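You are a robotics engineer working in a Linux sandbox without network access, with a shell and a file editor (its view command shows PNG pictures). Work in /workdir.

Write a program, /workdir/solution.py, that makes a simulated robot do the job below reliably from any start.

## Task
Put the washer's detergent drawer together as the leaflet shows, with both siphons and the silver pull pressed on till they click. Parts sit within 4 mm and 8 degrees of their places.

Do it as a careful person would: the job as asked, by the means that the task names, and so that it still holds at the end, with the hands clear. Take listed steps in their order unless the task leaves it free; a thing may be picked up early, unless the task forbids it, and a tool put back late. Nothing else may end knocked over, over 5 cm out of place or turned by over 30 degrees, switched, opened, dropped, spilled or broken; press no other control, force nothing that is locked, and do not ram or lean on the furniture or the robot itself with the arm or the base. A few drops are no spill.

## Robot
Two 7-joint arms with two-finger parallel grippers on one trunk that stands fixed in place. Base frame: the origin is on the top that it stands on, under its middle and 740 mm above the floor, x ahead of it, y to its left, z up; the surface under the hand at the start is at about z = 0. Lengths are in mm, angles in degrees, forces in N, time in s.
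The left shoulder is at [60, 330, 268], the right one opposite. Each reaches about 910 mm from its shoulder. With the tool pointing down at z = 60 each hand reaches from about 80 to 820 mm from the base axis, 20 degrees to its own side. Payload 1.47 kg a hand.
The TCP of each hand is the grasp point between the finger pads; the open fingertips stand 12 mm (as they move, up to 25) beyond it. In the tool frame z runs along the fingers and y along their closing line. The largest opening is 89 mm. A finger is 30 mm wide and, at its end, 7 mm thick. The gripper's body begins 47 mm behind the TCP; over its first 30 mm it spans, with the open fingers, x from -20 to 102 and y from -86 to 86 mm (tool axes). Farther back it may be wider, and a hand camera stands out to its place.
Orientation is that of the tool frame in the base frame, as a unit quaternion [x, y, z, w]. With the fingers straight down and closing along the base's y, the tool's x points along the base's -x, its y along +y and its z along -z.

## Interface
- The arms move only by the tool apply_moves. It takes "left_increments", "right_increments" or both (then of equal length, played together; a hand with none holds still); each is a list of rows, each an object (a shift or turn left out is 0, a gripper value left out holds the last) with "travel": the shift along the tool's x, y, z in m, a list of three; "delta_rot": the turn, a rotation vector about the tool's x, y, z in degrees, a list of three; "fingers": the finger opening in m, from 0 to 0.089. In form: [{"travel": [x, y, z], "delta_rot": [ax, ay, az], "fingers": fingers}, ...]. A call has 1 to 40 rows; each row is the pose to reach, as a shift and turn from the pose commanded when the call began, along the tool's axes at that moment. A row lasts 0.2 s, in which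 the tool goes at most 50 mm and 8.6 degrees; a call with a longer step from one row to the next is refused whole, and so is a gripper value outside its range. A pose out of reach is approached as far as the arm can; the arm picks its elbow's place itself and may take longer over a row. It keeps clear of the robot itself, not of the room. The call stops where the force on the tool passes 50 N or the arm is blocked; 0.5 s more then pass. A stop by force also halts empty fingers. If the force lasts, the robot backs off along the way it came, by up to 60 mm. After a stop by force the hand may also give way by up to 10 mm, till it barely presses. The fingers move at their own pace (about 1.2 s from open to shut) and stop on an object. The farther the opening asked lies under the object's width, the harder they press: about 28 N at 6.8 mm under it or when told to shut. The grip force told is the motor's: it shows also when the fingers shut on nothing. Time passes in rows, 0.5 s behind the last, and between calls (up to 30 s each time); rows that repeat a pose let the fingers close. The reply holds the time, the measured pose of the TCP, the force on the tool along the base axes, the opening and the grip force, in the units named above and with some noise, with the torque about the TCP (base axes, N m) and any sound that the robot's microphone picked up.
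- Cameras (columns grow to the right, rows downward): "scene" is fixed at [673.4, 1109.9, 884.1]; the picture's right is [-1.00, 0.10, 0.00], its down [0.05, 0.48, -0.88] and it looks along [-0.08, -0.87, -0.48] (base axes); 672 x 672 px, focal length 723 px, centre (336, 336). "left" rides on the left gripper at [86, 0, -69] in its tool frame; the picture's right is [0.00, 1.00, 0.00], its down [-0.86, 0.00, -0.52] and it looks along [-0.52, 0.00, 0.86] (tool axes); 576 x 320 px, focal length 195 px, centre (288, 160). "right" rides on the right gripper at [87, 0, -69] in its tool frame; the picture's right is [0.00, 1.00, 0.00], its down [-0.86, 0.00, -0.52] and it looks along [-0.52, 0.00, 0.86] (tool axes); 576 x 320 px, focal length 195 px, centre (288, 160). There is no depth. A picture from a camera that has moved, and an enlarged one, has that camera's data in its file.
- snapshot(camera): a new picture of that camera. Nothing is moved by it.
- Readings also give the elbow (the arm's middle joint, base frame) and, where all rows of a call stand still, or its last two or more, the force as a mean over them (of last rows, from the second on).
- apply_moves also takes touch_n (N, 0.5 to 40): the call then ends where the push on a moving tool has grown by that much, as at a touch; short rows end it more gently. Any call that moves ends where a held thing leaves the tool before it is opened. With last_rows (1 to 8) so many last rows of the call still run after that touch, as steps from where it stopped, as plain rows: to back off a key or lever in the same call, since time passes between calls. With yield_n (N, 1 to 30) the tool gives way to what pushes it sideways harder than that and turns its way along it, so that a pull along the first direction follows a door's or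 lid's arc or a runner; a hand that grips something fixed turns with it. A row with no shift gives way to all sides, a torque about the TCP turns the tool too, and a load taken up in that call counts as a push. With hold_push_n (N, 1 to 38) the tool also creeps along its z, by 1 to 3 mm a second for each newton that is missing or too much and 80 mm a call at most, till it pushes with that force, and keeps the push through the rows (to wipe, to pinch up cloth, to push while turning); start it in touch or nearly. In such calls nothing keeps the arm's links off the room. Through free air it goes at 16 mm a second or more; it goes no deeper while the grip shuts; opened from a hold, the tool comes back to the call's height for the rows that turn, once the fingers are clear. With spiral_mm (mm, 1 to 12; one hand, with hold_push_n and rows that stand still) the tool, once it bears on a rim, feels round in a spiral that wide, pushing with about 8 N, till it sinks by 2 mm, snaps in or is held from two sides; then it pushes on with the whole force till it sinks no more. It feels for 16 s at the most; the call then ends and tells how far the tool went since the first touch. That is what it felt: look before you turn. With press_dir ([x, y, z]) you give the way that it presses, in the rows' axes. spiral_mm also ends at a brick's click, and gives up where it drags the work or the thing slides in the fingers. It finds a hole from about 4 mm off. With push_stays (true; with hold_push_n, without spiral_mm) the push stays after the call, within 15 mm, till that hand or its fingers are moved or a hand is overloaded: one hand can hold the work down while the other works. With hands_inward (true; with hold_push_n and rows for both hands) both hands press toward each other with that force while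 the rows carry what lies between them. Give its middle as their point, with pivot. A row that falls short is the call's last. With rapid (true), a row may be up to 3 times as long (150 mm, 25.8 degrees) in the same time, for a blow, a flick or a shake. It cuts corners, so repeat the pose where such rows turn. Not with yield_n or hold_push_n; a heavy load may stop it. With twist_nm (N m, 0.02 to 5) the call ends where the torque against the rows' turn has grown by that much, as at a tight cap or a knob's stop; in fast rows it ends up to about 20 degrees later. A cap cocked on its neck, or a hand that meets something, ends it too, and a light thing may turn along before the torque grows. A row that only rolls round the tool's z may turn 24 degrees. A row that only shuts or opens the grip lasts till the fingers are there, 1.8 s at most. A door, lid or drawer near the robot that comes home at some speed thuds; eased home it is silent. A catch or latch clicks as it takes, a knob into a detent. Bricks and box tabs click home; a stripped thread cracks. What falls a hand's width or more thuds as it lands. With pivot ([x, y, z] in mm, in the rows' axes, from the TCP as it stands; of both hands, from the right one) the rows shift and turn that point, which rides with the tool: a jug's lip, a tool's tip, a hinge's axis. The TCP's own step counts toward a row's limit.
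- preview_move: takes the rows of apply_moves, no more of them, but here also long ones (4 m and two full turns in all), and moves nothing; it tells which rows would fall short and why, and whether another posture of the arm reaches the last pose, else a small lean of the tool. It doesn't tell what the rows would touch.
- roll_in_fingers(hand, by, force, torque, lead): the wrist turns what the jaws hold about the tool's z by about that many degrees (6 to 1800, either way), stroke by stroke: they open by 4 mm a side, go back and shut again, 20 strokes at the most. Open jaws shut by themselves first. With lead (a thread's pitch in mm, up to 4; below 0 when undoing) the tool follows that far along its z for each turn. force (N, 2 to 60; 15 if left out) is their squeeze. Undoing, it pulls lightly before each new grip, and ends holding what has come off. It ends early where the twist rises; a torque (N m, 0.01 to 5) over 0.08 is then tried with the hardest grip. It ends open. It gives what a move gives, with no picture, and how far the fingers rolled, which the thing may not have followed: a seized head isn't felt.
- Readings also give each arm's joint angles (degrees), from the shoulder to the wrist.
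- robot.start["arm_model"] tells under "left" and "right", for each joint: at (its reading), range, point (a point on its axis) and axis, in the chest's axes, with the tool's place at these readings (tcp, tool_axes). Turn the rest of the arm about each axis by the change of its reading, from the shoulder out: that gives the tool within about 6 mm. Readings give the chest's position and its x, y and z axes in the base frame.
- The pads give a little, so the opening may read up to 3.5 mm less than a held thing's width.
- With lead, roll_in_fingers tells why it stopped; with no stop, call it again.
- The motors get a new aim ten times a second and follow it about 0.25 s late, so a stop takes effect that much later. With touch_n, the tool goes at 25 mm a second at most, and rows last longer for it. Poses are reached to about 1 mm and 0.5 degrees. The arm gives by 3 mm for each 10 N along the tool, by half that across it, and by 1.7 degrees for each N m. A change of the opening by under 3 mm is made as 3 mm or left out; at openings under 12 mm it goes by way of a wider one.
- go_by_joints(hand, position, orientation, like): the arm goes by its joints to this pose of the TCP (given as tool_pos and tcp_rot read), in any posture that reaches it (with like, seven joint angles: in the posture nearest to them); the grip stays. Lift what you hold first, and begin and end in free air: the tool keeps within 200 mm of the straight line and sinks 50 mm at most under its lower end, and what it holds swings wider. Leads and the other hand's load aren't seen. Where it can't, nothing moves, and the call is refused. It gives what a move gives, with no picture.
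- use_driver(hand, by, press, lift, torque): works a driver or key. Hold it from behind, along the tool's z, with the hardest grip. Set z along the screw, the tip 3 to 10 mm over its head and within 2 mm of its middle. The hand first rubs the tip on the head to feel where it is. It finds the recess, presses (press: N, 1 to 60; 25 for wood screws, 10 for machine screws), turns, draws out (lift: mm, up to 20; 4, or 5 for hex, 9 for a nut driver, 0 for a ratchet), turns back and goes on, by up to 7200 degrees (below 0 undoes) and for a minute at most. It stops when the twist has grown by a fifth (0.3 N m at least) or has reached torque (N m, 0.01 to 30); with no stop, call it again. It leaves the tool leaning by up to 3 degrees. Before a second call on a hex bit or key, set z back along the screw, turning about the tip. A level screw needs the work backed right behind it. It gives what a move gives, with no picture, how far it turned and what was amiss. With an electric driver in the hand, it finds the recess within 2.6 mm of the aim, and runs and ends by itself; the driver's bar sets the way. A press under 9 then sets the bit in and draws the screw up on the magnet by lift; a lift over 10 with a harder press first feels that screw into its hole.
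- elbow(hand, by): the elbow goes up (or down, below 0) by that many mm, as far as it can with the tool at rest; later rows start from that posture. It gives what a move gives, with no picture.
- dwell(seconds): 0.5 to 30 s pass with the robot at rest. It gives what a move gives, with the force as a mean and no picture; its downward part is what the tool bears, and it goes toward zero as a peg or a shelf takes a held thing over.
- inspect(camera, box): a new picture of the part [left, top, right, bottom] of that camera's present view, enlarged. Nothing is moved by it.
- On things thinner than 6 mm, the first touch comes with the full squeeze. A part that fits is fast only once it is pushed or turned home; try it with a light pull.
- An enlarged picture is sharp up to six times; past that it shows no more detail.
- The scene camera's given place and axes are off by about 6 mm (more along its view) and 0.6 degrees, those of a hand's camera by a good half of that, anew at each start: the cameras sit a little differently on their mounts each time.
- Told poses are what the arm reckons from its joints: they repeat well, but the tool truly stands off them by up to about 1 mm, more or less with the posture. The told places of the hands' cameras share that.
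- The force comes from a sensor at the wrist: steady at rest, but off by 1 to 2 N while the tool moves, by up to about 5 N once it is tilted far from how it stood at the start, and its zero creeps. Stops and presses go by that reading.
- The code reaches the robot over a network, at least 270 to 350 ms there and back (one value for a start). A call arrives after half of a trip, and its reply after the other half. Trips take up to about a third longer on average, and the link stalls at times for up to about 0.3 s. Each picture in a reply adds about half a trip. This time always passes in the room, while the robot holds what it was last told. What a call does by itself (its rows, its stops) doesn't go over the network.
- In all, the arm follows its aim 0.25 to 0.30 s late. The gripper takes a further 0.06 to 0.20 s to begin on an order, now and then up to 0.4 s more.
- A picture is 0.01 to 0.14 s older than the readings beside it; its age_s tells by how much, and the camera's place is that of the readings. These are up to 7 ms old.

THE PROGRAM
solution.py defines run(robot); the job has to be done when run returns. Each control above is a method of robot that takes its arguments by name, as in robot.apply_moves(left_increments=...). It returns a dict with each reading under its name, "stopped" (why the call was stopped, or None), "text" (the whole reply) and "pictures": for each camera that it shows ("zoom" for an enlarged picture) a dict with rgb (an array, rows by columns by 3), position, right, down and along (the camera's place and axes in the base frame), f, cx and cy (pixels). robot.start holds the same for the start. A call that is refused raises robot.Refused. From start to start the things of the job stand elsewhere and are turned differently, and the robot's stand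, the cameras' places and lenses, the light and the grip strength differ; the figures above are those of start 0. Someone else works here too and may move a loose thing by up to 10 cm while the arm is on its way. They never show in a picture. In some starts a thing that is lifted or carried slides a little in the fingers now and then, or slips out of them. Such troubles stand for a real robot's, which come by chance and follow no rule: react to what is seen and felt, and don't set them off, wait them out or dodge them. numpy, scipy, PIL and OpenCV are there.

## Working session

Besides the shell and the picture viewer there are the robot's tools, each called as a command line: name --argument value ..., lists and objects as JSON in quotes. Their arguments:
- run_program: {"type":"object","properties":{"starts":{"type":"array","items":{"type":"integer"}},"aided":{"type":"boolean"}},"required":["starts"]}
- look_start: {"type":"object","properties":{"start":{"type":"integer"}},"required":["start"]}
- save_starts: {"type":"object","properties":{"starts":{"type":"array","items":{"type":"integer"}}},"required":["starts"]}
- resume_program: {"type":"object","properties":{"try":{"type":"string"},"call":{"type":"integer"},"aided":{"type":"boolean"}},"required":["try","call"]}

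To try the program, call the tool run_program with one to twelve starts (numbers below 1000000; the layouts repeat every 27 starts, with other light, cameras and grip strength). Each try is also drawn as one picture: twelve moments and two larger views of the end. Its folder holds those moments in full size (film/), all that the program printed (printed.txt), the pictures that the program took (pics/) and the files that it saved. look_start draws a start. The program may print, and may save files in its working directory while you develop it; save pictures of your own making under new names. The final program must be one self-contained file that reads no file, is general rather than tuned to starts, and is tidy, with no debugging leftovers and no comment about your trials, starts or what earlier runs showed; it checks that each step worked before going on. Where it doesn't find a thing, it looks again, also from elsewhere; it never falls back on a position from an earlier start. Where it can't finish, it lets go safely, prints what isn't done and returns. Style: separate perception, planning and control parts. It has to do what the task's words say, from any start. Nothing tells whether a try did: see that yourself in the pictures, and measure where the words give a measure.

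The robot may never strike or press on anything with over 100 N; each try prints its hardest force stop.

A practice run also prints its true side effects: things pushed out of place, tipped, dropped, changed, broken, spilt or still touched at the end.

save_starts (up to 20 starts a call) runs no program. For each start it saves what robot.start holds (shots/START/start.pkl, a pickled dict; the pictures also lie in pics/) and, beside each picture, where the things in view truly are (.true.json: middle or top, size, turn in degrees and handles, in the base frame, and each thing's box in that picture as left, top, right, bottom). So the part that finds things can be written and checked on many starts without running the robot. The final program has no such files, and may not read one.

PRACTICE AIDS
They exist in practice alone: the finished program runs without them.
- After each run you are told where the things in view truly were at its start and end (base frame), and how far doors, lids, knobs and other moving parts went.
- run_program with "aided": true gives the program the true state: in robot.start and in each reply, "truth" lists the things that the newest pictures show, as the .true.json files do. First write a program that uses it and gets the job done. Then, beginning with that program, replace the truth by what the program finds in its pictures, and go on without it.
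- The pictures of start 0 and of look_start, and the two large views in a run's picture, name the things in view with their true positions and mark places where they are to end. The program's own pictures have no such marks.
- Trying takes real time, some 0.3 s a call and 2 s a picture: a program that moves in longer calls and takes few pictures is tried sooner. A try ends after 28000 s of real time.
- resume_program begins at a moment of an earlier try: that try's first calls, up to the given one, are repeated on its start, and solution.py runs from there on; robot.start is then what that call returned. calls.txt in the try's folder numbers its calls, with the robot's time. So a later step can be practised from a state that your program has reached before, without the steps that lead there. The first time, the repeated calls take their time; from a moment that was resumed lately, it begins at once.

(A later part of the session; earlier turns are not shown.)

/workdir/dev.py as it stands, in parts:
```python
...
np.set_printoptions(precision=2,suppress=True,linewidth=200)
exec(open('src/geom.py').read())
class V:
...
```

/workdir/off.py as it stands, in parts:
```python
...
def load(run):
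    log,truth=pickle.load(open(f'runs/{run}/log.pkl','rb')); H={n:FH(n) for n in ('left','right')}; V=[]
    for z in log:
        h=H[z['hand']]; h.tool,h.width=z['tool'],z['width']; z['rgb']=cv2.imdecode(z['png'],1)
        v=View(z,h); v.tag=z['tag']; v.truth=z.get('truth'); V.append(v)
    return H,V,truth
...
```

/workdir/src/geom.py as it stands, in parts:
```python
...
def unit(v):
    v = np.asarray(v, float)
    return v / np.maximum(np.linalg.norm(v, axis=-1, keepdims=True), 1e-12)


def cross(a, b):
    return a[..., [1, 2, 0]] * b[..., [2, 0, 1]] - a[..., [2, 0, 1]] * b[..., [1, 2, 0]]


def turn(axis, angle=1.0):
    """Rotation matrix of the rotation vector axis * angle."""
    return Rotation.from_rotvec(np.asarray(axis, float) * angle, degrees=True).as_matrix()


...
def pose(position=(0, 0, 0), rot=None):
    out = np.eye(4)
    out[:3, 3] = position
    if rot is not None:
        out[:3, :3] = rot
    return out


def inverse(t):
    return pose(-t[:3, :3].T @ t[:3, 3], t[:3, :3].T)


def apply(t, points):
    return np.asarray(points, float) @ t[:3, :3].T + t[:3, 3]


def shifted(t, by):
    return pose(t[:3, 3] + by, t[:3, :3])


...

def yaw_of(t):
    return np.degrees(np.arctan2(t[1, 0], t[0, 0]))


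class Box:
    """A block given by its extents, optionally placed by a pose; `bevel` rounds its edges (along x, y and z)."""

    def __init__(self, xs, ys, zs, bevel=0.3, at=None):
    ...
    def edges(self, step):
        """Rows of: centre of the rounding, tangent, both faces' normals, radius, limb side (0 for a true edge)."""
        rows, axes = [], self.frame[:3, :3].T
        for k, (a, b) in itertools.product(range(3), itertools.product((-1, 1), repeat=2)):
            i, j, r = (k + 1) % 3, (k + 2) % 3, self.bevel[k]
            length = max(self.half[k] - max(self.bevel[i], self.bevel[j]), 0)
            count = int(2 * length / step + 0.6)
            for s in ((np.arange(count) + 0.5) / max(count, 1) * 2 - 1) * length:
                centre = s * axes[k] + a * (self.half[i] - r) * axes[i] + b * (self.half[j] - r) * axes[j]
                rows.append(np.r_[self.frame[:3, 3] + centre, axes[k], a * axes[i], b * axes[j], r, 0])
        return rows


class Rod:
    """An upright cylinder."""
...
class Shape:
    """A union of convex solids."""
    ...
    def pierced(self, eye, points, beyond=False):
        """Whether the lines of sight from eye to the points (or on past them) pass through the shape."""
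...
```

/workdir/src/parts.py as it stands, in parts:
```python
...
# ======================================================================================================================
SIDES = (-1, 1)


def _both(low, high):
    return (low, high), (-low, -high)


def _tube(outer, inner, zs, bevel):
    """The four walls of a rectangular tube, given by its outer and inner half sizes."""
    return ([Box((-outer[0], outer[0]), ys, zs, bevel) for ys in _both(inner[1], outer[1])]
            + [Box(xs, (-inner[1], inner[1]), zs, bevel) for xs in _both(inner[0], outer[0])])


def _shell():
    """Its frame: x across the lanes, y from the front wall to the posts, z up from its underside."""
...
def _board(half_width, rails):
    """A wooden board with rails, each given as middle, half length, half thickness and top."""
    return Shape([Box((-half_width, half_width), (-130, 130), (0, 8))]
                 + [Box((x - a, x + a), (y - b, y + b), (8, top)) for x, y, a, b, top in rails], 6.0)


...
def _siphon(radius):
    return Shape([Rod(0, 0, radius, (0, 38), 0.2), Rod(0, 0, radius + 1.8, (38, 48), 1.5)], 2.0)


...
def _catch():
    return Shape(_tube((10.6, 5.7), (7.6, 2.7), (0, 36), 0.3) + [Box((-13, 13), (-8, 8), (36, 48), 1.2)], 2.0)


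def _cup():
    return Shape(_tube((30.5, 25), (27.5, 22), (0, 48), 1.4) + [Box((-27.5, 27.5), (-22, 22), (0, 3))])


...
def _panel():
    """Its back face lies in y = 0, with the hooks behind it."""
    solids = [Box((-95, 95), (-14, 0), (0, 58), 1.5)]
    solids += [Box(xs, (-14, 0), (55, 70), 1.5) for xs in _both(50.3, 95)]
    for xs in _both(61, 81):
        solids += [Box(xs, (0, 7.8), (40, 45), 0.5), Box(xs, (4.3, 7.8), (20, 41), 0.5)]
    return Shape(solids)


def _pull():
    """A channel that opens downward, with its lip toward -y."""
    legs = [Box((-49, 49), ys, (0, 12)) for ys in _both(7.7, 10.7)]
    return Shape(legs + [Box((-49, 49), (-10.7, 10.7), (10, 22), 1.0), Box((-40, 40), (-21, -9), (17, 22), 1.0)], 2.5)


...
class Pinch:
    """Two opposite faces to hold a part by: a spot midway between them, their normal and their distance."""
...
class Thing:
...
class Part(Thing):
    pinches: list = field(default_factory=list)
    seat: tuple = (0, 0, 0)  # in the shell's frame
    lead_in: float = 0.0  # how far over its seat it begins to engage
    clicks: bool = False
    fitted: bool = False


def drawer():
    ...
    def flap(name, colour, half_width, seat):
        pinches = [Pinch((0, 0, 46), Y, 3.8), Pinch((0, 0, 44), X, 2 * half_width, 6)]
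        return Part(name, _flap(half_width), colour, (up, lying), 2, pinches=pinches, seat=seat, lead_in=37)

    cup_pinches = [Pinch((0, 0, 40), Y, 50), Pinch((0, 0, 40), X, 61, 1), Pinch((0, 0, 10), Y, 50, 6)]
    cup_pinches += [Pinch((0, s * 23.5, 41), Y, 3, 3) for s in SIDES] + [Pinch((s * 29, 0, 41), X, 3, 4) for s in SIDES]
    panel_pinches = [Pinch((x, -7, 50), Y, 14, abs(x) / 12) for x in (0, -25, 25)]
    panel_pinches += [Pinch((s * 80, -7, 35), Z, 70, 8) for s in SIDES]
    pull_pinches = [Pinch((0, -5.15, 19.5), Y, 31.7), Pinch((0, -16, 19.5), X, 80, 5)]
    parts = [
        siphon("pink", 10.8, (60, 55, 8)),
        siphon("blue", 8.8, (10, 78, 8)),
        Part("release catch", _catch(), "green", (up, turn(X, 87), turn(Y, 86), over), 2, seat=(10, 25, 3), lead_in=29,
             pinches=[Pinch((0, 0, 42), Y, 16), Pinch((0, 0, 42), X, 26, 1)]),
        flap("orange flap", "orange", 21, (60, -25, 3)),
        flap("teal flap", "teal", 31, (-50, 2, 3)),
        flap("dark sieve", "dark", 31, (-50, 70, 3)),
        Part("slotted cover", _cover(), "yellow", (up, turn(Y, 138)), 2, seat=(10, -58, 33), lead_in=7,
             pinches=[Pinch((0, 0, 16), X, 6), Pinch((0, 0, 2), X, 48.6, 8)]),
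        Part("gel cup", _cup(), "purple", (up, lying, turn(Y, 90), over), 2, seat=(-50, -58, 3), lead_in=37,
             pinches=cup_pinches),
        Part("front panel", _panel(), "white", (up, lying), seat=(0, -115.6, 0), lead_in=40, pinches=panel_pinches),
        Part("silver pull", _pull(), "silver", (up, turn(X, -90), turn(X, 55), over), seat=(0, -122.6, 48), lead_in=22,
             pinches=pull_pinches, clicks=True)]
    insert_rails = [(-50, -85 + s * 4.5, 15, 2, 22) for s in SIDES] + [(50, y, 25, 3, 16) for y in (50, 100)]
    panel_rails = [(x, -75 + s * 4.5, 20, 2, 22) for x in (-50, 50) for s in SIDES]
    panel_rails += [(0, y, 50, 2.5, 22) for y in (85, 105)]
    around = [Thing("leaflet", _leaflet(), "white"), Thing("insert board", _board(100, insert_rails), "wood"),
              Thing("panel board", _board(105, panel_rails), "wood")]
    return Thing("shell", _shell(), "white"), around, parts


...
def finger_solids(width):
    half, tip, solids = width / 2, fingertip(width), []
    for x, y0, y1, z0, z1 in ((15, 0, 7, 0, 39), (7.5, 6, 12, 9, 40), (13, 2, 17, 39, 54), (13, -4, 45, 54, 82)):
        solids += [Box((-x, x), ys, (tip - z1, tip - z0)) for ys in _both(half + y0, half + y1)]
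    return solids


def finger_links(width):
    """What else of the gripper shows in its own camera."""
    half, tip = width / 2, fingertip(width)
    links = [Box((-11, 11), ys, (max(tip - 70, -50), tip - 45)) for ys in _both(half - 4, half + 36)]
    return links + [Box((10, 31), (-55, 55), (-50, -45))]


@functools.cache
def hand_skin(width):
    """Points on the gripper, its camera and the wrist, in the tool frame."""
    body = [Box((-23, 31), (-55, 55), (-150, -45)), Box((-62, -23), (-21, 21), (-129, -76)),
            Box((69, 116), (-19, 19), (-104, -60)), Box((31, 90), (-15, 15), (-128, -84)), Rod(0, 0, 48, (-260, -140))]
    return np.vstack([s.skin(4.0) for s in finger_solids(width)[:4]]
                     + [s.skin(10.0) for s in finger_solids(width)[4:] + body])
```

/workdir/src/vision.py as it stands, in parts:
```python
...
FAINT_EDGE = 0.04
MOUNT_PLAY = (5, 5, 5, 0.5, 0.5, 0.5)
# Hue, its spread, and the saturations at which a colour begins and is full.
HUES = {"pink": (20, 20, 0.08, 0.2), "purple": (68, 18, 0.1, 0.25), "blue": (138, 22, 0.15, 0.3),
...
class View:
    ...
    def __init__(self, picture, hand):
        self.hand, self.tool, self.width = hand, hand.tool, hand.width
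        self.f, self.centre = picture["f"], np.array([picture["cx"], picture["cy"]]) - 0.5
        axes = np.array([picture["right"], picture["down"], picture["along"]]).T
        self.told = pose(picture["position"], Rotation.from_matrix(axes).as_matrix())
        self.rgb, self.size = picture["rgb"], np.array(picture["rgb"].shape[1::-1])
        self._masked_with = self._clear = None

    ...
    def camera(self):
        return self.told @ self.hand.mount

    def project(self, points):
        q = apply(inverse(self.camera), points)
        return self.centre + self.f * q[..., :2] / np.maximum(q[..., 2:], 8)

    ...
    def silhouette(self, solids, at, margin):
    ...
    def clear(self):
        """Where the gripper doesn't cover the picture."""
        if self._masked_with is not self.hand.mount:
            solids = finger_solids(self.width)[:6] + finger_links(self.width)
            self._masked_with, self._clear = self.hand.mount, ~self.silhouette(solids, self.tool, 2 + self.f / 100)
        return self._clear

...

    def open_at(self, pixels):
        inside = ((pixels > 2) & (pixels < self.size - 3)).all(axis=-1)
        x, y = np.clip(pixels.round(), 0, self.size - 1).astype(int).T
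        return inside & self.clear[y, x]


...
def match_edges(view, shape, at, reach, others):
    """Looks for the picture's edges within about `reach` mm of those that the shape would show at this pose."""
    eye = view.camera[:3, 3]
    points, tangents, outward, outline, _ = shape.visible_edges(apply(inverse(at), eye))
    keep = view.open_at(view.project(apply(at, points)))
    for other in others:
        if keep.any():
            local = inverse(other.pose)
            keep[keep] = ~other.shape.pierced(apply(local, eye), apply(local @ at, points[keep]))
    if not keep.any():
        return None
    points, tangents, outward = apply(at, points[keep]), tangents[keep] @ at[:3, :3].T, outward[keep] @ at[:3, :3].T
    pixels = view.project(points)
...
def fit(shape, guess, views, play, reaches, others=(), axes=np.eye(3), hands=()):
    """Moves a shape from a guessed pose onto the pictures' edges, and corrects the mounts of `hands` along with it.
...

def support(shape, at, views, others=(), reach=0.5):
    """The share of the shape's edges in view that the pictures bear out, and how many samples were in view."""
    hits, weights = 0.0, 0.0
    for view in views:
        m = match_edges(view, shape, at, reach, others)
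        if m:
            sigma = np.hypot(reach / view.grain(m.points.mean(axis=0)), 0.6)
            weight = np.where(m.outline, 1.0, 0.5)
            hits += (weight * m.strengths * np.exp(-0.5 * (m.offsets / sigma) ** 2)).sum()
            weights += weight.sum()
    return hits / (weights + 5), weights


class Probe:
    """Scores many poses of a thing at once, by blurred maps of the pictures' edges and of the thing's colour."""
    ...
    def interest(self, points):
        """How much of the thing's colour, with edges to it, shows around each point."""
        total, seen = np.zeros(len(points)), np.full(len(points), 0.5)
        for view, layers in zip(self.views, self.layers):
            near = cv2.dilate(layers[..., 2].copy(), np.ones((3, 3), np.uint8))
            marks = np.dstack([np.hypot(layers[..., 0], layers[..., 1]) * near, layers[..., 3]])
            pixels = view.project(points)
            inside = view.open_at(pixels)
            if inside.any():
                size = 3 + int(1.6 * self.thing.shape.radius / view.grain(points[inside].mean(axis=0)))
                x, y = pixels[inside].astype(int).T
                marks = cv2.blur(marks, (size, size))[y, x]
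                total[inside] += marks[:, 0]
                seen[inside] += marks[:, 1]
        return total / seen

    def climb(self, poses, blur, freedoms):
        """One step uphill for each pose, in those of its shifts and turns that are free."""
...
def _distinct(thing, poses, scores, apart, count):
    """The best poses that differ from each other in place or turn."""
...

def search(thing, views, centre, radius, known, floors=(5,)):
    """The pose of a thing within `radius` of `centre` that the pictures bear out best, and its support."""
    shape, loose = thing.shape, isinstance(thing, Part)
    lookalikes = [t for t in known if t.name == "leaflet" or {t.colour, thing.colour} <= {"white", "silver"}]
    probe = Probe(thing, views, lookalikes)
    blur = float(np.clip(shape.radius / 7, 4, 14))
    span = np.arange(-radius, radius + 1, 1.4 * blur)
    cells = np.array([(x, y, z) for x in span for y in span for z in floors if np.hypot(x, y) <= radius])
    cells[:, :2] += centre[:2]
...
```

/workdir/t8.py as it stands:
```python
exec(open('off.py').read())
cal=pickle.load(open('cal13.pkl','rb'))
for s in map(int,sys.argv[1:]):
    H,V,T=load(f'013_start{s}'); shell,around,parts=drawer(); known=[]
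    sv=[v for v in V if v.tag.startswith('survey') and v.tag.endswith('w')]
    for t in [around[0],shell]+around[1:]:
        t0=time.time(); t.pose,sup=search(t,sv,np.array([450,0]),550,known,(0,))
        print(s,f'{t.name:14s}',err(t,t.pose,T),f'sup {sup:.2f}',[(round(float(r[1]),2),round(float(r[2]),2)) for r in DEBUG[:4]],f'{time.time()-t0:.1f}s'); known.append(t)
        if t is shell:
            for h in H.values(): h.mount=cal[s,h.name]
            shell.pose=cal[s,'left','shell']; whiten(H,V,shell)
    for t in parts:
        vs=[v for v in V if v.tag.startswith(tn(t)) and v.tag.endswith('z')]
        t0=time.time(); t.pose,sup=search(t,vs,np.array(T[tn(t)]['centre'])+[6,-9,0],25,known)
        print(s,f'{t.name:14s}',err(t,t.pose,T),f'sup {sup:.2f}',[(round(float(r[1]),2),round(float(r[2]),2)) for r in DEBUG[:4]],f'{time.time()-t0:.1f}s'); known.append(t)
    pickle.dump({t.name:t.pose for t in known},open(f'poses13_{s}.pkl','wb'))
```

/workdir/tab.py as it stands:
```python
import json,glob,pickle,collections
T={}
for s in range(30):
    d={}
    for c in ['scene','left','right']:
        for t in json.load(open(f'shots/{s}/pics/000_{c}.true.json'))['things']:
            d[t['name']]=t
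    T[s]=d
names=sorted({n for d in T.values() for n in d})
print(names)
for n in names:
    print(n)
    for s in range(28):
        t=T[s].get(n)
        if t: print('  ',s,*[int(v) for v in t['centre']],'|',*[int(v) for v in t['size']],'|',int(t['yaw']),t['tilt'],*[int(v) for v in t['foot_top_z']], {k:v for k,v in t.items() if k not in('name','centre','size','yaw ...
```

View /workdir/pics/leaf_above.png

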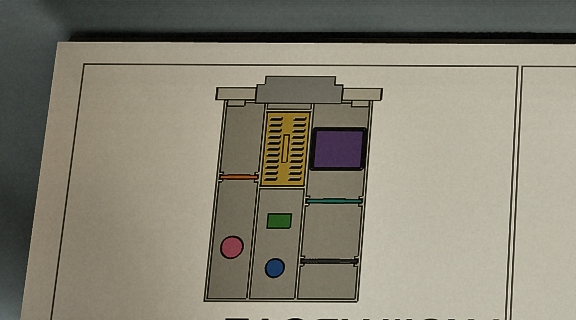

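```bash
cd /workdir; python tab.py | awk '/^[a-z]/{name=$0; print; next} {print}' | grep -A28 -E "^(silver drawer pull|release catch|pink siphon|blue siphon|drawer front panel|slotted cover)" | cut -c1-60 | paste - - | head -120
```

```text
blue siphon	   0 577 240 18 | 21 21 48 | -152 87 6 29 
   1 671 273 14 | 21 21 48 | -55 75 -4 33 	   2 537 279 18 | 21 21 48 | -112 87 3 32 
   3 556 296 18 | 21 21 48 | -99 87 6 29 	   4 698 484 10 | 21 21 48 | -159 87 -6 25 
   5 662 204 16 | 21 21 48 | -79 81 0 33 	   6 549 198 18 | 21 21 48 | -142 87 6 29 
   7 566 240 18 | 21 21 48 | 31 87 6 29 	   8 620 350 18 | 21 21 48 | -1 87 3 33 
   9 612 215 18 | 21 21 48 | -149 87 3 33 	   10 554 307 18 | 21 21 48 | -15 87 3 32 
   11 498 174 18 | 21 21 48 | 41 87 6 29 	   12 574 266 18 | 21 21 48 | -19 87 3 33 
   13 608 300 18 | 21 21 48 | 129 87 5 31 	   14 650 234 15 | 21 21 48 | -97 75 -2 31 
   15 659 146 17 | 21 21 48 | -50 110 -2 36 	   16 557 246 18 | 21 21 48 | -150 87 6 29 
   17 597 266 18 | 21 21 48 | 73 87 6 29 	   18 654 192 17 | 21 21 48 | 80 84 1 33 
   19 516 391 18 | 21 21 48 | 32 87 6 29 	   20 797 -187 18 | 21 21 48 | -152 87 5 31 
   21 437 274 18 | 21 21 48 | 33 87 3 32 	   22 516 244 18 | 21 21 48 | 73 87 3 32 
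   23 538 119 18 | 21 21 48 | -93 87 6 29 	   24 564 212 18 | 21 21 48 | 72 87 6 29 
   25 559 316 18 | 21 21 48 | -29 87 6 29 	   26 670 202 14 | 21 21 48 | 75 75 -3 32 
   27 577 240 18 | 21 21 48 | -152 87 6 29 	--
drawer front panel	   0 438 -204 43 | 190 22 70 | 86 0 8 78 
   1 432 -255 43 | 190 22 70 | 92 0 8 78 	   2 530 -221 43 | 190 22 70 | 91 0 8 78 
   3 487 -194 43 | 190 22 70 | 92 0 8 78 	   4 451 -179 43 | 190 22 70 | 75 0 8 78 
   5 435 -308 43 | 190 22 70 | 93 0 8 78 	   6 396 -438 35 | 190 22 70 | 154 0 0 70 
   7 438 -267 43 | 190 22 70 | 93 0 8 78 	   8 456 -229 43 | 190 22 70 | -94 0 8 78 
   9 388 -434 35 | 190 22 70 | 134 0 0 70 	   10 447 -236 43 | 190 22 70 | 96 0 8 78 
   11 450 -329 43 | 190 22 70 | 94 0 8 78 	   12 426 -208 43 | 190 22 70 | -86 0 8 78 
   13 542 -372 43 | 190 22 70 | -52 0 8 78 	   14 563 -114 43 | 190 22 70 | -70 0 8 78 
   15 452 -302 43 | 190 22 70 | 90 0 8 78 	   16 451 -338 43 | 190 22 70 | 24 0 8 78 
   17 423 -261 43 | 190 22 70 | 88 0 8 78 	   18 431 -308 43 | 190 22 70 | 90 0 8 78 
   19 428 -114 43 | 190 22 70 | 90 0 8 78 	   20 269 -148 43 | 190 22 70 | 6 0 8 78 
   21 511 -300 43 | 190 22 70 | 58 0 8 78 	   22 448 -213 43 | 190 22 70 | 89 0 8 78 
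   23 429 -317 43 | 190 22 70 | 89 0 8 78 	   24 666 -259 43 | 190 22 70 | -94 0 8 78 
   25 431 -220 43 | 190 22 70 | 90 0 8 78 	   26 476 -203 43 | 190 22 70 | 73 0 8 78 
   27 438 -204 43 | 190 22 70 | 86 0 8 78 	--
pink siphon	   0 614 349 20 | 25 25 48 | 79 87 6 33 
   1 562 166 20 | 25 25 48 | -49 87 2 37 	   2 519 212 19 | 25 25 48 | -169 86 2 37 
   3 513 307 20 | 25 25 48 | 114 87 6 33 	   4 512 427 20 | 25 25 48 | 169 87 4 35 
   5 691 166 12 | 25 25 48 | 9 87 -5 29 	   6 589 250 20 | 25 25 48 | 69 87 6 33 
   7 520 232 20 | 25 25 48 | -98 87 6 33 	   8 528 318 20 | 25 25 48 | -155 87 4 35 
   9 577 148 20 | 25 25 48 | 61 87 4 35 	   10 606 317 20 | 25 25 48 | -149 87 4 35 
   11 450 172 20 | 25 25 48 | -52 87 6 33 	   12 622 317 20 | 25 25 48 | -15 87 2 37 
   13 580 233 20 | 25 25 48 | -43 87 4 35 	   14 561 269 20 | 25 25 48 | -56 87 6 33 
   15 634 225 20 | 25 25 48 | -18 87 6 33 	   16 492 270 20 | 25 25 48 | -138 87 6 33 
   17 612 354 18 | 25 25 48 | -89 81 0 37 	   18 572 176 20 | 25 25 48 | 169 87 2 37 
   19 557 331 20 | 25 25 48 | 117 87 6 33 	   20 728 -265 20 | 25 25 48 | 43 87 4 35 
   21 508 342 20 | 25 25 48 | -102 87 2 37 	   22 462 303 20 | 25 25 48 | -122 87 4 35 
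   23 490 119 20 | 25 25 48 | 155 87 6 33 	   24 642 237 20 | 25 25 48 | -60 87 6 33 
   25 668 204 17 | 25 25 48 | -71 103 -3 36 	   26 652 294 20 | 25 25 48 | 37 87 4 35 
   27 614 349 20 | 25 25 48 | 79 87 6 33 	release catch
   0 535 230 32 | 26 16 48 | -110 0 8 56 	   1 657 159 32 | 26 16 48 | -53 0 8 56 
   2 699 355 7 | 26 16 48 | -77 87 -2 17 	   3 632 250 32 | 26 16 48 | 108 0 8 56 
   4 583 409 32 | 26 16 48 | 90 0 8 56 	   5 572 120 32 | 26 16 48 | -93 0 8 56 
   6 639 167 32 | 26 16 48 | -93 0 8 56 	   7 643 263 32 | 26 16 48 | -5 0 8 56 
   8 696 309 7 | 26 16 48 | -60 87 -2 17 	   9 690 323 7 | 26 16 48 | 126 87 -2 17 
   10 686 304 7 | 26 16 48 | 93 87 -2 17 	   11 560 201 32 | 26 16 48 | -11 0 8 56 
   12 643 246 32 | 26 16 48 | -31 0 8 56 	   13 545 108 7 | 26 16 48 | 30 87 -2 17 
   14 502 302 32 | 26 16 48 | 139 0 8 56 	   15 513 149 32 | 26 16 48 | -100 0 8 56 
   16 649 257 7 | 26 16 48 | -126 87 -2 17 	   17 541 314 32 | 26 16 48 | -77 0 8 56 
   18 545 256 32 | 26 16 48 | 68 0 8 56 	   19 610 426 32 | 26 16 48 | -125 0 8 56 
   20 698 -338 32 | 26 16 48 | -107 0 8 56 	   21 691 211 7 | 26 16 48 | -117 87 -2 17 
   22 614 309 32 | 26 16 48 | -1 0 8 56 	   23 564 192 32 | 26 16 48 | 70 0 8 56 
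   24 657 155 32 | 26 16 48 | -90 0 8 56 	   25 565 249 32 | 26 16 48 | -30 0 8 56 
   26 582 270 32 | 26 16 48 | 167 0 8 56 	   27 535 230 32 | 26 16 48 | -110 0 8 56 
silver drawer pull	   0 667 -334 17 | 98 32 22 | 139 8 0 35 
   1 507 -195 19 | 98 32 22 | -147 0 8 30 	   2 676 -265 16 | 98 32 22 | -95 90 0 32 
   3 557 -239 19 | 98 32 22 | 97 0 8 30 	   4 534 -193 19 | 98 32 22 | 111 0 8 30 
   5 510 -281 19 | 98 32 22 | -22 0 8 30 	   6 674 -338 16 | 98 32 22 | -95 90 0 32 
   7 488 -263 19 | 98 32 22 | 97 0 8 30 	   8 545 -314 19 | 98 32 22 | 115 0 8 30 
   9 544 -288 19 | 98 32 22 | -91 0 8 30 	   10 525 -295 19 | 98 32 22 | -55 0 8 30 
   11 521 -241 19 | 98 32 22 | 114 0 8 30 	   12 538 -230 19 | 98 32 22 | 167 0 8 30 
   13 504 -212 19 | 98 32 22 | 100 0 8 30 	   14 565 -267 19 | 98 32 22 | 44 0 8 30 
   15 537 -407 19 | 98 32 22 | -88 0 8 30 	   16 523 -205 19 | 98 32 22 | -124 0 8 30 
   17 637 -227 10 | 98 32 22 | 72 55 -9 30 	   18 651 -317 19 | 98 32 22 | 73 0 8 30 
   19 682 -56 16 | 98 32 22 | -102 90 0 32 	   20 165 -248 18 | 98 32 22 | 52 9 0 36 
   21 660 -179 19 | 98 32 22 | -93 0 8 30 	   22 554 -300 19 | 98 32 22 | -35 0 8 30 
   23 671 -335 17 | 98 32 22 | 142 9 -1 35 	   24 540 -445 10 | 98 32 22 | 3 55 -9 30 
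   25 648 -299 19 | 98 32 22 | 99 0 8 30 	   26 657 -280 19 | 98 32 22 | 104 0 8 30 
   27 667 -334 17 | 98 32 22 | 139 8 0 35 	slotted cover
   0 406 353 22 | 49 85 22 | 49 14 0 45 	   1 455 295 27 | 49 85 22 | 90 0 16 38 
   2 415 353 24 | 49 85 22 | -43 17 0 48 	   3 438 332 27 | 49 85 22 | 94 0 16 38 
   4 530 350 19 | 49 85 22 | -96 0 8 30 	   5 575 216 19 | 49 85 22 | -91 0 8 30 
   6 418 245 25 | 49 85 22 | -11 17 5 45 	   7 447 290 27 | 49 85 22 | 89 0 16 38 
   8 677 195 16 | 49 85 22 | 6 11 0 32 	   9 437 240 27 | 49 85 22 | 18 13 8 46 
   10 417 339 25 | 49 85 22 | 119 17 0 50 	   11 473 240 27 | 49 85 22 | -84 0 16 38 
   12 456 305 25 | 49 85 22 | 86 16 8 43 	   13 455 295 27 | 49 85 22 | 90 0 16 38 
   14 415 388 24 | 49 85 22 | -118 17 0 49 	   15 453 240 27 | 49 85 22 | 91 0 16 38 
   16 405 295 27 | 49 85 22 | 90 0 16 38 	   17 491 319 19 | 49 85 22 | -4 0 8 30 
   18 447 226 27 | 49 85 22 | -114 0 16 38 	   19 432 437 27 | 49 85 22 | 60 0 16 38 
   20 828 -127 26 | 49 85 22 | 108 12 8 44 	   21 408 348 22 | 49 85 22 | 170 17 2 42 
   22 573 227 19 | 49 85 22 | 5 0 8 30 	   23 441 234 27 | 49 85 22 | 89 0 16 38 
   24 452 239 27 | 49 85 22 | 90 0 16 38 	   25 455 345 27 | 49 85 22 | 90 0 16 38 
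   26 493 344 26 | 49 85 22 | -134 9 8 44 	   27 406 353 22 | 49 85 22 | 49 14 0 45 
```

```bash
cd /workdir; ls runs/013_start0 | head; ls runs/013_start0/pics | head -12; head -8 runs/013_start0/calls.txt | cut -c1-220; python -c "
import pickle
s=pickle.load(open('shots/1/start.pkl','rb')); print(s.keys()); print(s['text'][:1500])
from PIL import Image; import glob
print({Image.open(f).size for f in glob.glob('runs/013_start0/pics/*.png')})
"; du -sh runs; df -h /workdir | tail -1
```

```text
calls.txt
film
film.png
log.pkl
pics
printed.txt
solution.py
truth0.pkl
000_left.json
000_left.png
000_right.json
000_right.png
000_scene.json
000_scene.png
008_left.json
008_left.png
009_zoom.json
009_zoom.png
010_zoom.json
010_zoom.png
1 1.0 s apply_moves
2 2.1 s apply_moves
3 5.8 s go_by_joints
4 9.1 s go_by_joints
5 11.8 s go_by_joints
6 12.1 s snapshot
7 12.5 s inspect
8 12.9 s inspect
dict_keys(['stopped', 'text', 'time', 'left_tool_pos', 'left_tcp_rot', 'left_wrist_force', 'left_wrist_torque', 'left_width', 'left_gripper_force', 'left_joint angles', 'left_elbow', 'right_tool_pos', 'right_tcp_rot', 'right_wrist_force', 'right_wrist_torque', 'right_width', 'right_gripper_force', 'right_joint angles', 'right_elbow', 'chest position', 'chest axes', 'pictures', 'arm_model'])
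time: 0.0
left_tool_pos: [439.9, 250.7, 247.0]
left_tcp_rot: [0.0, 1.0, 0.0, 0.0]
left_wrist_force: [0.0, 0.0, -0.1]
left_wrist_torque: [0.0, 0.0, 0.0]
left_width: 88.8
left_gripper_force: 0.1
left_joint angles: [78.6, -32.7, -56.2, 129.1, -28.1, 72.8, -143.9]
left_elbow: [76.1, 470.1, 530.0]
right_tool_pos: [353.5, -168.0, 344.8]
right_tcp_rot: [0.0, 1.0, -0.001, 0.0]
right_wrist_force: [0.0, 0.1, 0.1]
right_wrist_torque: [-0.02, 0.0, 0.0]
right_width: 88.8
right_gripper_force: 0.1
right_joint angles: [62.8, -31.3, -24.9, 123.5, -12.7, 85.6, -137.8]
right_elbow: [28.9, -438.9, 542.9]
chest position: [-0.1, -0.0, 267.9]
chest axes: [[1.0, 0.0, 0.0], [0.0, 1.0, 0.0], [0.0, 0.0, 1.0]]
{(672, 672), (576, 320)}
755M	runs
/dev/vda        252G  2.3G   79G   3% /
```

```bash
cd /workdir; python - <<'EOF'
import re
p='src/parts.py'; s=open(p).read()
s=s.replace("Rod(0, 0, radius + 1.8, (38, 48), 1.5)","Rod(0, 0, radius + 1.8, (38, 48), 1.2)")
s=s.replace("_tube((10.6, 5.7), (7.6, 2.7), (0, 36), 0.3) + [Box((-13, 13), (-8, 8), (36, 48), 1.2)]","_tube((10.6, 5.75), (7.6, 2.75), (0, 36), 0.3) + [Box((-13, 13), (-8, 8), (36, 48), 1.4)]")
s=s.replace("_tube((30.5, 25), (27.5, 22), (0, 48), 1.4)","_tube((30.5, 25), (27.5, 22), (0, 48), (1, 1, 4.3))")
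s=s.replace("Box((-95, 95), (-14, 0), (0, 58), 1.5)","Box((-95, 95), (-14, 0), (0, 58), 1.0)").replace("(55, 70), 1.5) for xs in _both(50.3, 95)","(55, 70), 1.0) for xs in _both(50.2, 95)")
s=s.replace("Box(xs, (4.3, 7.8), (20, 41), 0.5)","Box(xs, (4.2, 7.7), (20, 41), 0.5)").replace("Box(xs, (0, 7.8), (40, 45), 0.5)","Box(xs, (0, 7.7), (40, 45), 0.5)")
s=s.replace("_both(7.7, 10.7)]","_both(7.8, 10.8)]").replace("Box((-49, 49), (-10.7, 10.7), (10, 22), 1.0), Box((-40, 40), (-21, -9), (17, 22), 1.0)","Box((-49, 49), (-10.8, 10.8), (10, 22), 1.5), Box((-40, 40), (-20.8, -9), (17, 22), 1.5)")
s=s.replace("Pinch((0, -5.15, 19.5), Y, 31.7)","Pinch((0, -5, 19.5), Y, 31.6)")
s=s.replace("""    seat: tuple = (0, 0, 0)  # in the shell's frame
""","""    base: Thing = None  # what it is fitted to
    seat: tuple = (0, 0, 0)  # in the frame of its base
""")
s=s.replace("seat=(0, -122.6, 48)","seat=(0, -7, 48)")
s=s.replace("""    return Thing("shell", _shell(), "white"), around, parts
""","""    shell = Thing("shell", _shell(), "white")
    for part in parts:
        part.base = parts[-2] if part is parts[-1] else shell
    return shell, around, parts
""")
s=s.replace('''@functools.cache
def hand_skin''','''@functools.cache
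def gripper_shape(width):
    return Shape(finger_solids(width)[:6] + finger_links(width))


@functools.cache
def hand_skin''')
open(p,'w').write(s)

p='src/geom.py'; s=open(p).read()
s=s.replace("count = int(2 * length / step + 0.6)\n            for s in ((np.arange(count) + 0.5) / max(count, 1) * 2 - 1) * length:","count = max(int(2 * length / step + 0.6), 2 if length > 0.8 else 0)\n            for s in ((np.arange(count) + 0.5) / max(count, 1) * 2 - 1) * length:")
s=s.replace('''def yaw_of(t):
    return np.degrees(np.arctan2(t[1, 0], t[0, 0]))
''','''def yaw_of(t):
    return np.degrees(np.arctan2(t[1, 0], t[0, 0]))


def angle(a, b):
    return np.degrees(np.arccos(np.clip(np.dot(a, b), -1, 1)))
''')
s=s.replace('''def turn(axis, angle=1.0):
    """Rotation matrix of the rotation vector axis * angle."""
    return Rotation.from_rotvec(np.asarray(axis, float) * angle, degrees=True).as_matrix()''','''def turn(axis, by=1.0):
    """Rotation matrix of the rotation vector axis * by."""
    return Rotation.from_rotvec(np.asarray(axis, float) * by, degrees=True).as_matrix()''')
open(p,'w').write(s)

p='src/vision.py'; s=open(p).read()
s=s.replace("""            solids = finger_solids(self.width)[:6] + finger_links(self.width)
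            self._masked_with, self._clear = self.hand.mount, ~self.silhouette(solids, self.tool, 2 + self.f / 100)
""","""            covered = self.silhouette(self.gripper.shape.solids, self.tool, 2 + self.f / 100)
            self._masked_with, self._clear = self.hand.mount, ~covered
""")
s=s.replace("""        self.hand, self.tool, self.width = hand, hand.tool, hand.width
""","""        self.hand, self.tool = hand, hand.tool
        self.gripper = Thing("gripper", gripper_shape(round(hand.width)), "dark", pose=hand.tool)
""")
s=s.replace('''    def open_at(self, pixels):
        inside = ((pixels > 2) & (pixels < self.size - 3)).all(axis=-1)
        x, y = np.clip(pixels.round(), 0, self.size - 1).astype(int).T
        return inside & self.clear[y, x]
''','''    def shows(self, points):
        """Which points lie in the picture and clear of the gripper; at the fingers they may be in front of it."""
        pixels, local = self.project(points), apply(inverse(self.tool), points)
        x, y = np.clip(pixels.round(), 0, self.size - 1).astype(int).T
        clear = self.clear[y, x]
        doubtful = ~clear & (np.abs(local) < (70, 100, 75)).all(axis=1)
        if doubtful.any():
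            eye = apply(inverse(self.tool), self.camera[:3, 3])
            clear[doubtful] = ~self.gripper.shape.pierced(eye, local[doubtful] + 1.5 * (X + Z))
            clear[doubtful] &= ~self.gripper.shape.pierced(eye, local[doubtful] - 1.5 * (X + Z))
        return clear & ((pixels > 2) & (pixels < self.size - 3)).all(axis=1)
''')
s=s.replace("keep = view.open_at(view.project(apply(at, points)))","keep = view.shows(apply(at, points))")
s=s.replace("inside = view.open_at(pixels)","inside = view.shows(points)")
s=s.replace('''def support(shape, at, views, others=(), reach=0.5):
    """The share of the shape's edges in view that the pictures bear out, and how many samples were in view."""''','''def support(shape, at, views, others=(), reach=0.5):
    """The share of the shape's edges in view that the pictures bear out, and how many samples were in view."""''')
old=s[s.index("def search("):]
new='''def _laid(thing, at, floors):
    """The pose eased into the nearest way of lying, on each of the floors."""
    rest = max(thing.rests, key=lambda r: r[2] @ at[2, :3] if thing.twins < 3 else r[2, 2] * at[2, 2])
    up = at[:3, :3] @ rest[2]
    rot = turn(unit(cross(up, Z)), angle(up, Z)) @ at[:3, :3] if angle(up, Z) < 25 else at[:3, :3]
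    level = pose(apply(at, thing.shape.middle) - rot @ thing.shape.middle, rot)
    lowest = apply(level, thing.shape.skin)[:, 2].min()
    return [shifted(level, (floor - lowest) * Z) for floor in floors if abs(floor - lowest) < 7]


def search(thing, views, centre, radius, known, floors=(5,), hints=()):
    """The pose of a thing within `radius` of `centre` that the pictures bear out best, and its support."""
    shape, loose = thing.shape, isinstance(thing, Part)
    lookalikes = [t for t in known if t.name == "leaflet" or {t.colour, thing.colour} <= {"white", "silver"}]
    probe = Probe(thing, views, lookalikes)
    blur = float(np.clip(shape.radius / 7, 4, 14))
    span = np.arange(-radius, radius + 1, 1.4 * blur)
    cells = np.array([(x, y, z) for x in span for y in span for z in floors if np.hypot(x, y) <= radius])
    cells[:, :2] += centre[:2]
    interest = probe.interest(cells + shape.middle[2] * Z)
    cells = cells[np.argsort(-interest)[:min(2500, max(1, (interest >= 0.4 * interest.max()).sum()))]]
    starts = []
    for rest in thing.rests:
        sweep = 360 / thing.twins if abs(rest[2, 2]) > 0.99 else 360
        lift = ((shape.middle - shape.skin) @ rest[2]).max()
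        for yaw in np.arange(0, sweep, np.degrees(1.4 * blur / shape.radius)):
            poses = np.tile(pose(rot=turn(Z, yaw) @ rest), (len(cells), 1, 1))
            poses[:, :3, 3] = cells + lift * Z - poses[0, :3, :3] @ shape.middle
            starts.append(poses)
    starts = np.concatenate(starts)
    poses = _distinct(thing, starts, probe.scores(starts, blur), 2.2 * blur, 48)
    for shrink, count in ((1, 48), (0.7, 32), (0.5, 20), (0.35, 14), (0.22, 10 if loose else 5)):
        for _ in range(3):
            poses, scores = probe.climb(poses, shrink * blur, range(6) if loose else (0, 1, 5))
        poses = _distinct(thing, poses, scores, blur, count)

    def tried(guess, reaches):
        at = fit(shape, guess, views, LOOSE if loose else FLAT, reaches, known)
        share, count = support(shape, at, views, known)
        sunk = max(0, -2 - apply(at, shape.skin)[:, 2].min())
        return (share + probe.scores(at[None], 1.5)[0]) * (count + 1) ** 0.1 - sunk / 30, at, share

    results = sorted((tried(guess, (2, 1.4, 1, 0.7, 0.5)) for guess in [*poses, *hints]), key=lambda r: -r[0])
    if loose:
        results += [tried(guess, (1, 0.7, 0.5, 0.4)) for r in results[:3] for guess in _laid(thing, r[1], (0, BOARD_TOP))]
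    DEBUG[:] = sorted(results, key=lambda r: -r[0])  # dev
    return max(results, key=lambda r: r[0])[1:]
DEBUG = []  # dev
'''
s=s.replace(old,new)
s=s.replace("MOUNT_PLAY = (5, 5, 5, 0.5, 0.5, 0.5)\n","""# How far a guessed pose may be off, in shifts and turns: of a camera's mount, of a part, of a thing flat on the table.
MOUNT_PLAY = (5, 5, 5, 0.5, 0.5, 0.5)
LOOSE = (8, 8, 8, 12, 12, 12)
FLAT = (8, 8, 0.3, 0.1, 0.1, 5)
""")
open(p,'w').write(s)
p='src/parts.py'; s=open(p).read()
s=s.replace("SIDES = (-1, 1)\n","SIDES = (-1, 1)\nBOARD_TOP = 8\n").replace("(-130, 130), (0, 8))]","(-130, 130), (0, BOARD_TOP))]").replace("(y - b, y + b), (8, top))","(y - b, y + b), (BOARD_TOP, top))")
open(p,'w').write(s)
EOF
sed -i 's/\[(round(float(r\[1\]),2),round(float(r\[2\]),2)) for r in DEBUG\[:4\]\]/[(round(float(r[0]),2),round(float(r[2]),2)) for r in DEBUG[:5]]/' t8.py
export OMP_NUM_THREADS=1 OPENBLAS_NUM_THREADS=1; (python t8.py 0 2 > o1.txt 2>&1 &  python t8.py 17 20 > o2.txt 2>&1; wait); cat o1.txt o2.txt
```

```text
0 leaflet        d=  3.4 dz=-0.6 tilt    0/  0 dyaw  -1.2 sup 0.43 [(1.15, 0.43), (0.98, 0.29), (0.83, 0.25), (0.79, 0.25), (0.73, 0.2)] 5.5s
0 shell          d=  1.7 dz=-0.9 tilt    0/  0 dyaw  -0.3 sup 0.40 [(1.73, 0.4), (1.34, 0.3), (1.18, 0.27), (1.08, 0.25), (1.04, 0.23)] 1.7s
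0 insert board   d=  1.3 dz= 0.1 tilt    0/  0 dyaw  -0.1 sup 0.72 [(2.3, 0.72), (2.19, 0.67), (1.82, 0.52), (1.81, 0.51), (1.35, 0.35)] 2.1s
0 panel board    d=  1.3 dz=-0.1 tilt    0/  0 dyaw   0.1 sup 0.63 [(2.25, 0.63), (1.99, 0.56), (1.48, 0.38), (1.25, 0.33), (1.11, 0.26)] 2.2s
0 pink siphon    d=  1.4 dz= 0.3 tilt   87/ 87 dyaw  -0.5 sup 0.80 [(2.52, 0.8), (2.51, 0.8), (1.98, 0.58), (1.73, 0.47), (1.61, 0.43)] 0.5s
0 blue siphon    d=  0.4 dz=-0.2 tilt   87/ 87 dyaw   0.4 sup 0.81 [(2.43, 0.81), (2.43, 0.81), (1.9, 0.59), (1.59, 0.47), (1.52, 0.43)] 0.5s
0 release catch  d=  0.3 dz=-0.0 tilt    0/  0 dyaw  -0.2 sup 0.77 [(2.49, 0.77), (2.48, 0.77), (1.68, 0.45), (1.62, 0.44), (1.23, 0.31)] 0.7s
0 orange flap    d=  0.4 dz= 0.1 tilt    1/  0 dyaw  -0.4 sup 0.79 [(2.37, 0.79), (2.35, 0.79), (1.56, 0.52), (1.48, 0.48), (1.46, 0.47)] 0.5s
0 teal flap      d=  0.6 dz=-0.4 tilt    0/  0 dyaw   0.2 sup 0.87 [(2.71, 0.87), (2.71, 0.87), (1.45, 0.4), (1.22, 0.37), (1.21, 0.31)] 0.5s
0 dark sieve     d=  0.6 dz=-0.4 tilt    0/  0 dyaw   0.3 sup 0.87 [(2.42, 0.87), (2.25, 0.76), (1.96, 0.68), (1.41, 0.46), (1.35, 0.44)] 0.6s
0 slotted cover  d=  0.4 dz= 0.4 tilt   14/ 14 dyaw  -0.1 sup 0.85 [(2.63, 0.85), (2.37, 0.88), (1.55, 0.42), (1.38, 0.43), (1.22, 0.37)] 0.6s
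0 gel cup        d=  0.3 dz= 0.3 tilt    0/  0 dyaw  -0.4 sup 0.80 [(2.72, 0.8), (2.72, 0.8), (2.65, 0.81), (2.65, 0.81), (2.37, 0.65)] 0.6s
0 front panel    d=  0.8 dz=-0.0 tilt    0/  0 dyaw  -0.1 sup 0.76 [(2.15, 0.76), (1.85, 0.63), (1.8, 0.57), (1.73, 0.56), (0.94, 0.29)] 0.8s
0 silver pull    d=  1.2 dz=-0.1 tilt    7/  8 dyaw   0.0 sup 0.69 [(2.26, 0.69), (1.8, 0.52), (1.74, 0.58), (1.72, 0.48), (1.65, 0.46)] 0.8s
2 leaflet        d=  3.6 dz=-0.7 tilt    0/  0 dyaw  -0.5 sup 0.64 [(1.57, 0.64), (1.12, 0.39), (1.11, 0.38), (1.0, 0.31), (0.79, 0.24)] 5.9s
2 shell          d=  1.4 dz=-0.4 tilt    0/  0 dyaw   0.4 sup 0.47 [(1.86, 0.47), (1.38, 0.33), (1.19, 0.29), (1.06, 0.26), (1.05, 0.25)] 2.5s
2 insert board   d=  1.0 dz=-0.0 tilt    0/  0 dyaw   0.1 sup 0.70 [(2.25, 0.7), (2.04, 0.62), (1.98, 0.6), (1.96, 0.59), (1.4, 0.41)] 1.7s
2 panel board    d=  0.4 dz=-0.1 tilt    0/  0 dyaw   0.1 sup 0.69 [(2.34, 0.69), (2.01, 0.58), (1.42, 0.44), (1.33, 0.37), (1.26, 0.35)] 1.9s
2 pink siphon    d=  0.7 dz= 0.6 tilt   86/ 86 dyaw   2.7 sup 0.83 [(2.52, 0.83), (2.52, 0.83), (2.0, 0.59), (1.75, 0.49), (1.74, 0.49)] 0.5s
2 blue siphon    d=  0.3 dz=-0.2 tilt   86/ 87 dyaw  -4.3 sup 0.86 [(2.66, 0.86), (2.66, 0.86), (1.97, 0.59), (1.7, 0.46), (1.57, 0.45)] 0.5s
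2 release catch  d=  0.9 dz= 0.6 tilt   87/ 87 dyaw   0.4 sup 0.85 [(2.78, 0.85), (2.78, 0.85), (1.99, 0.62), (1.99, 0.62), (1.97, 0.58)] 0.6s
2 orange flap    d=  0.6 dz=-0.5 tilt    0/  0 dyaw   0.4 sup 0.84 [(2.46, 0.84), (2.46, 0.84), (1.34, 0.42), (1.31, 0.44), (1.26, 0.44)] 0.5s
2 teal flap      d=  1.8 dz=-0.9 tilt    0/  0 dyaw   0.2 sup 0.88 [(2.73, 0.88), (2.73, 0.88), (1.23, 0.31), (1.19, 0.36), (1.17, 0.29)] 0.5s
2 dark sieve     d=  1.7 dz=-0.6 tilt    0/  0 dyaw   0.2 sup 0.87 [(2.4, 0.87), (2.07, 0.74), (1.96, 0.65), (1.19, 0.4), (1.12, 0.43)] 0.6s
2 slotted cover  d=  0.4 dz= 0.4 tilt   17/ 17 dyaw   0.4 sup 0.86 [(2.63, 0.86), (1.63, 0.58), (1.33, 0.38), (0.78, 0.25), (0.77, 0.44)] 0.5s
2 gel cup        d=  0.5 dz= 0.4 tilt    0/  0 dyaw   0.2 sup 0.83 [(2.7, 0.83), (2.7, 0.83), (2.57, 0.83), (2.57, 0.83), (2.25, 0.65)] 0.5s
2 front panel    d=  1.6 dz=-0.1 tilt    0/  0 dyaw   0.5 sup 0.78 [(2.24, 0.78), (2.24, 0.77), (2.07, 0.73), (2.06, 0.73), (0.38, 0.19)] 0.7s
2 silver pull    d=  1.0 dz= 0.3 tilt   89/ 90 dyaw   0.2 sup 0.76 [(2.4, 0.76), (2.4, 0.76), (1.94, 0.66), (1.87, 0.54), (1.86, 0.54)] 0.8s
17 leaflet        d=238.3 dz=-0.5 tilt    0/  0 dyaw -94.3 sup 0.35 [(1.16, 0.35), (1.14, 0.4), (1.13, 0.42), (1.0, 0.31), (0.96, 0.29)] 6.5s
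17 shell          d=523.7 dz=-0.0 tilt    0/  0 dyaw  85.4 sup 0.15 [(0.7, 0.15), (0.68, 0.15), (0.68, 0.15), (0.64, 0.15), (0.64, 0.14)] 3.8s
17 insert board   d=  1.0 dz=-0.0 tilt    0/  0 dyaw   0.1 sup 0.72 [(2.08, 0.72), (1.98, 0.69), (1.9, 0.59), (1.88, 0.58), (1.57, 0.46)] 2.7s
17 panel board    d=  1.1 dz=-0.3 tilt    0/  0 dyaw   0.2 sup 0.65 [(2.21, 0.65), (1.99, 0.59), (1.46, 0.43), (1.35, 0.35), (1.33, 0.36)] 2.9s
17 pink siphon    d=  1.1 dz= 0.6 tilt   81/ 81 dyaw  -6.0 sup 0.79 [(2.61, 0.79), (2.6, 0.79), (2.13, 0.57), (1.89, 0.49), (1.89, 0.48)] 0.6s
17 blue siphon    d=  0.9 dz= 0.2 tilt   87/ 87 dyaw   0.7 sup 0.77 [(2.41, 0.77), (2.4, 0.77), (1.89, 0.57), (1.53, 0.5), (1.51, 0.49)] 0.6s
17 release catch  d=  1.1 dz=-0.6 tilt    0/  0 dyaw  -0.9 sup 0.73 [(2.33, 0.73), (2.32, 0.72), (1.71, 0.45), (1.71, 0.44), (1.47, 0.41)] 0.7s
17 orange flap    d=  1.0 dz=-0.2 tilt    1/  0 dyaw  -0.2 sup 0.77 [(2.33, 0.77), (2.32, 0.76), (1.4, 0.46), (1.39, 0.44), (1.14, 0.37)] 0.5s
17 teal flap      d=  0.9 dz=-0.3 tilt    0/  0 dyaw   0.4 sup 0.87 [(2.7, 0.87), (2.7, 0.87), (1.14, 0.36), (1.13, 0.29), (1.12, 0.29)] 0.6s
17 dark sieve     d=  0.9 dz=-0.5 tilt    0/  0 dyaw   0.4 sup 0.84 [(2.36, 0.84), (2.15, 0.72), (1.88, 0.67), (1.26, 0.45), (1.26, 0.46)] 0.6s
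17 slotted cover  d=  1.2 dz=-0.8 tilt    1/  0 dyaw   0.5 sup 0.77 [(2.54, 0.77), (2.53, 0.76), (2.16, 0.79), (1.39, 0.77), (1.25, 0.37)] 0.6s
17 gel cup        d=  0.7 dz= 0.4 tilt    1/  0 dyaw   0.3 sup 0.64 [(2.39, 0.64), (2.38, 0.63), (2.34, 0.66), (2.34, 0.66), (2.33, 0.6)] 0.6s
17 front panel    d=  1.0 dz=-0.5 tilt    0/  0 dyaw   0.6 sup 0.80 [(2.33, 0.8), (2.33, 0.8), (2.07, 0.72), (2.07, 0.72), (0.89, 0.28)] 0.8s
17 silver pull    d=  1.4 dz= 0.8 tilt   56/ 55 dyaw   0.4 sup 0.80 [(2.29, 0.8), (2.29, 0.79), (1.76, 0.61), (1.48, 0.41), (1.33, 0.39)] 0.8s
20 leaflet        d=  5.5 dz=-0.8 tilt    0/  0 dyaw   0.4 sup 0.42 [(1.36, 0.42), (1.16, 0.35), (1.14, 0.33), (1.11, 0.32), (1.01, 0.26)] 4.9s
20 shell          d=  1.7 dz= 0.0 tilt    0/  0 dyaw   0.2 sup 0.41 [(1.57, 0.41), (1.15, 0.29), (1.04, 0.26), (0.95, 0.25), (0.72, 0.17)] 1.7s
20 insert board   d=  1.9 dz=-0.3 tilt    0/  0 dyaw   0.1 sup 0.65 [(1.96, 0.65), (1.89, 0.62), (1.44, 0.42), (1.35, 0.4), (1.34, 0.39)] 1.6s
20 panel board    d=  0.8 dz=-0.0 tilt    0/  0 dyaw   0.5 sup 0.51 [(1.71, 0.51), (1.58, 0.46), (1.26, 0.35), (1.25, 0.34), (1.13, 0.33)] 1.7s
20 pink siphon    d=  1.8 dz=-0.4 tilt   87/ 87 dyaw   0.9 sup 0.85 [(2.52, 0.85), (2.52, 0.85), (1.86, 0.58), (1.85, 0.58), (1.6, 0.48)] 0.5s
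20 blue siphon    d=  2.6 dz=-0.4 tilt   86/ 87 dyaw  -2.1 sup 0.78 [(2.52, 0.78), (2.52, 0.77), (1.84, 0.51), (1.79, 0.5), (1.71, 0.46)] 0.5s
20 release catch  d=  1.3 dz=-0.2 tilt    0/  0 dyaw  -0.5 sup 0.78 [(2.55, 0.78), (2.55, 0.78), (1.62, 0.46), (1.57, 0.4), (1.54, 0.36)] 0.6s
20 orange flap    d=  1.5 dz=-0.4 tilt    0/  0 dyaw   0.1 sup 0.82 [(2.32, 0.82), (2.32, 0.82), (1.44, 0.46), (1.25, 0.44), (1.19, 0.41)] 0.5s
20 teal flap      d=  1.7 dz= 0.2 tilt    1/  0 dyaw   0.6 sup 0.71 [(2.4, 0.71), (2.39, 0.71), (1.23, 0.41), (1.13, 0.41), (1.1, 0.28)] 0.5s
20 dark sieve     d=  1.8 dz=-0.1 tilt    0/  0 dyaw   0.7 sup 0.76 [(2.05, 0.76), (1.83, 0.69), (1.73, 0.59), (1.16, 0.41), (1.15, 0.39)] 0.6s
20 slotted cover  d=  1.7 dz=-0.4 tilt   12/ 12 dyaw   0.1 sup 0.78 [(2.36, 0.78), (2.26, 0.8), (1.96, 0.62), (1.49, 0.43), (1.16, 0.34)] 0.6s
20 gel cup        d=  1.4 dz=-0.4 tilt    0/  0 dyaw   0.3 sup 0.76 [(2.59, 0.76), (2.59, 0.76), (2.55, 0.79), (2.55, 0.79), (2.25, 0.61)] 0.6s
20 front panel    d=  1.3 dz= 0.8 tilt    1/  0 dyaw   0.3 sup 0.71 [(2.21, 0.71), (2.21, 0.71), (2.11, 0.67), (2.11, 0.67), (1.03, 0.29)] 0.7s
20 silver pull    d=  1.6 dz= 0.3 tilt    8/  9 dyaw   0.1 sup 0.76 [(2.16, 0.76), (2.16, 0.75), (1.76, 0.62), (1.64, 0.51), (1.54, 0.49)] 0.8s
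```

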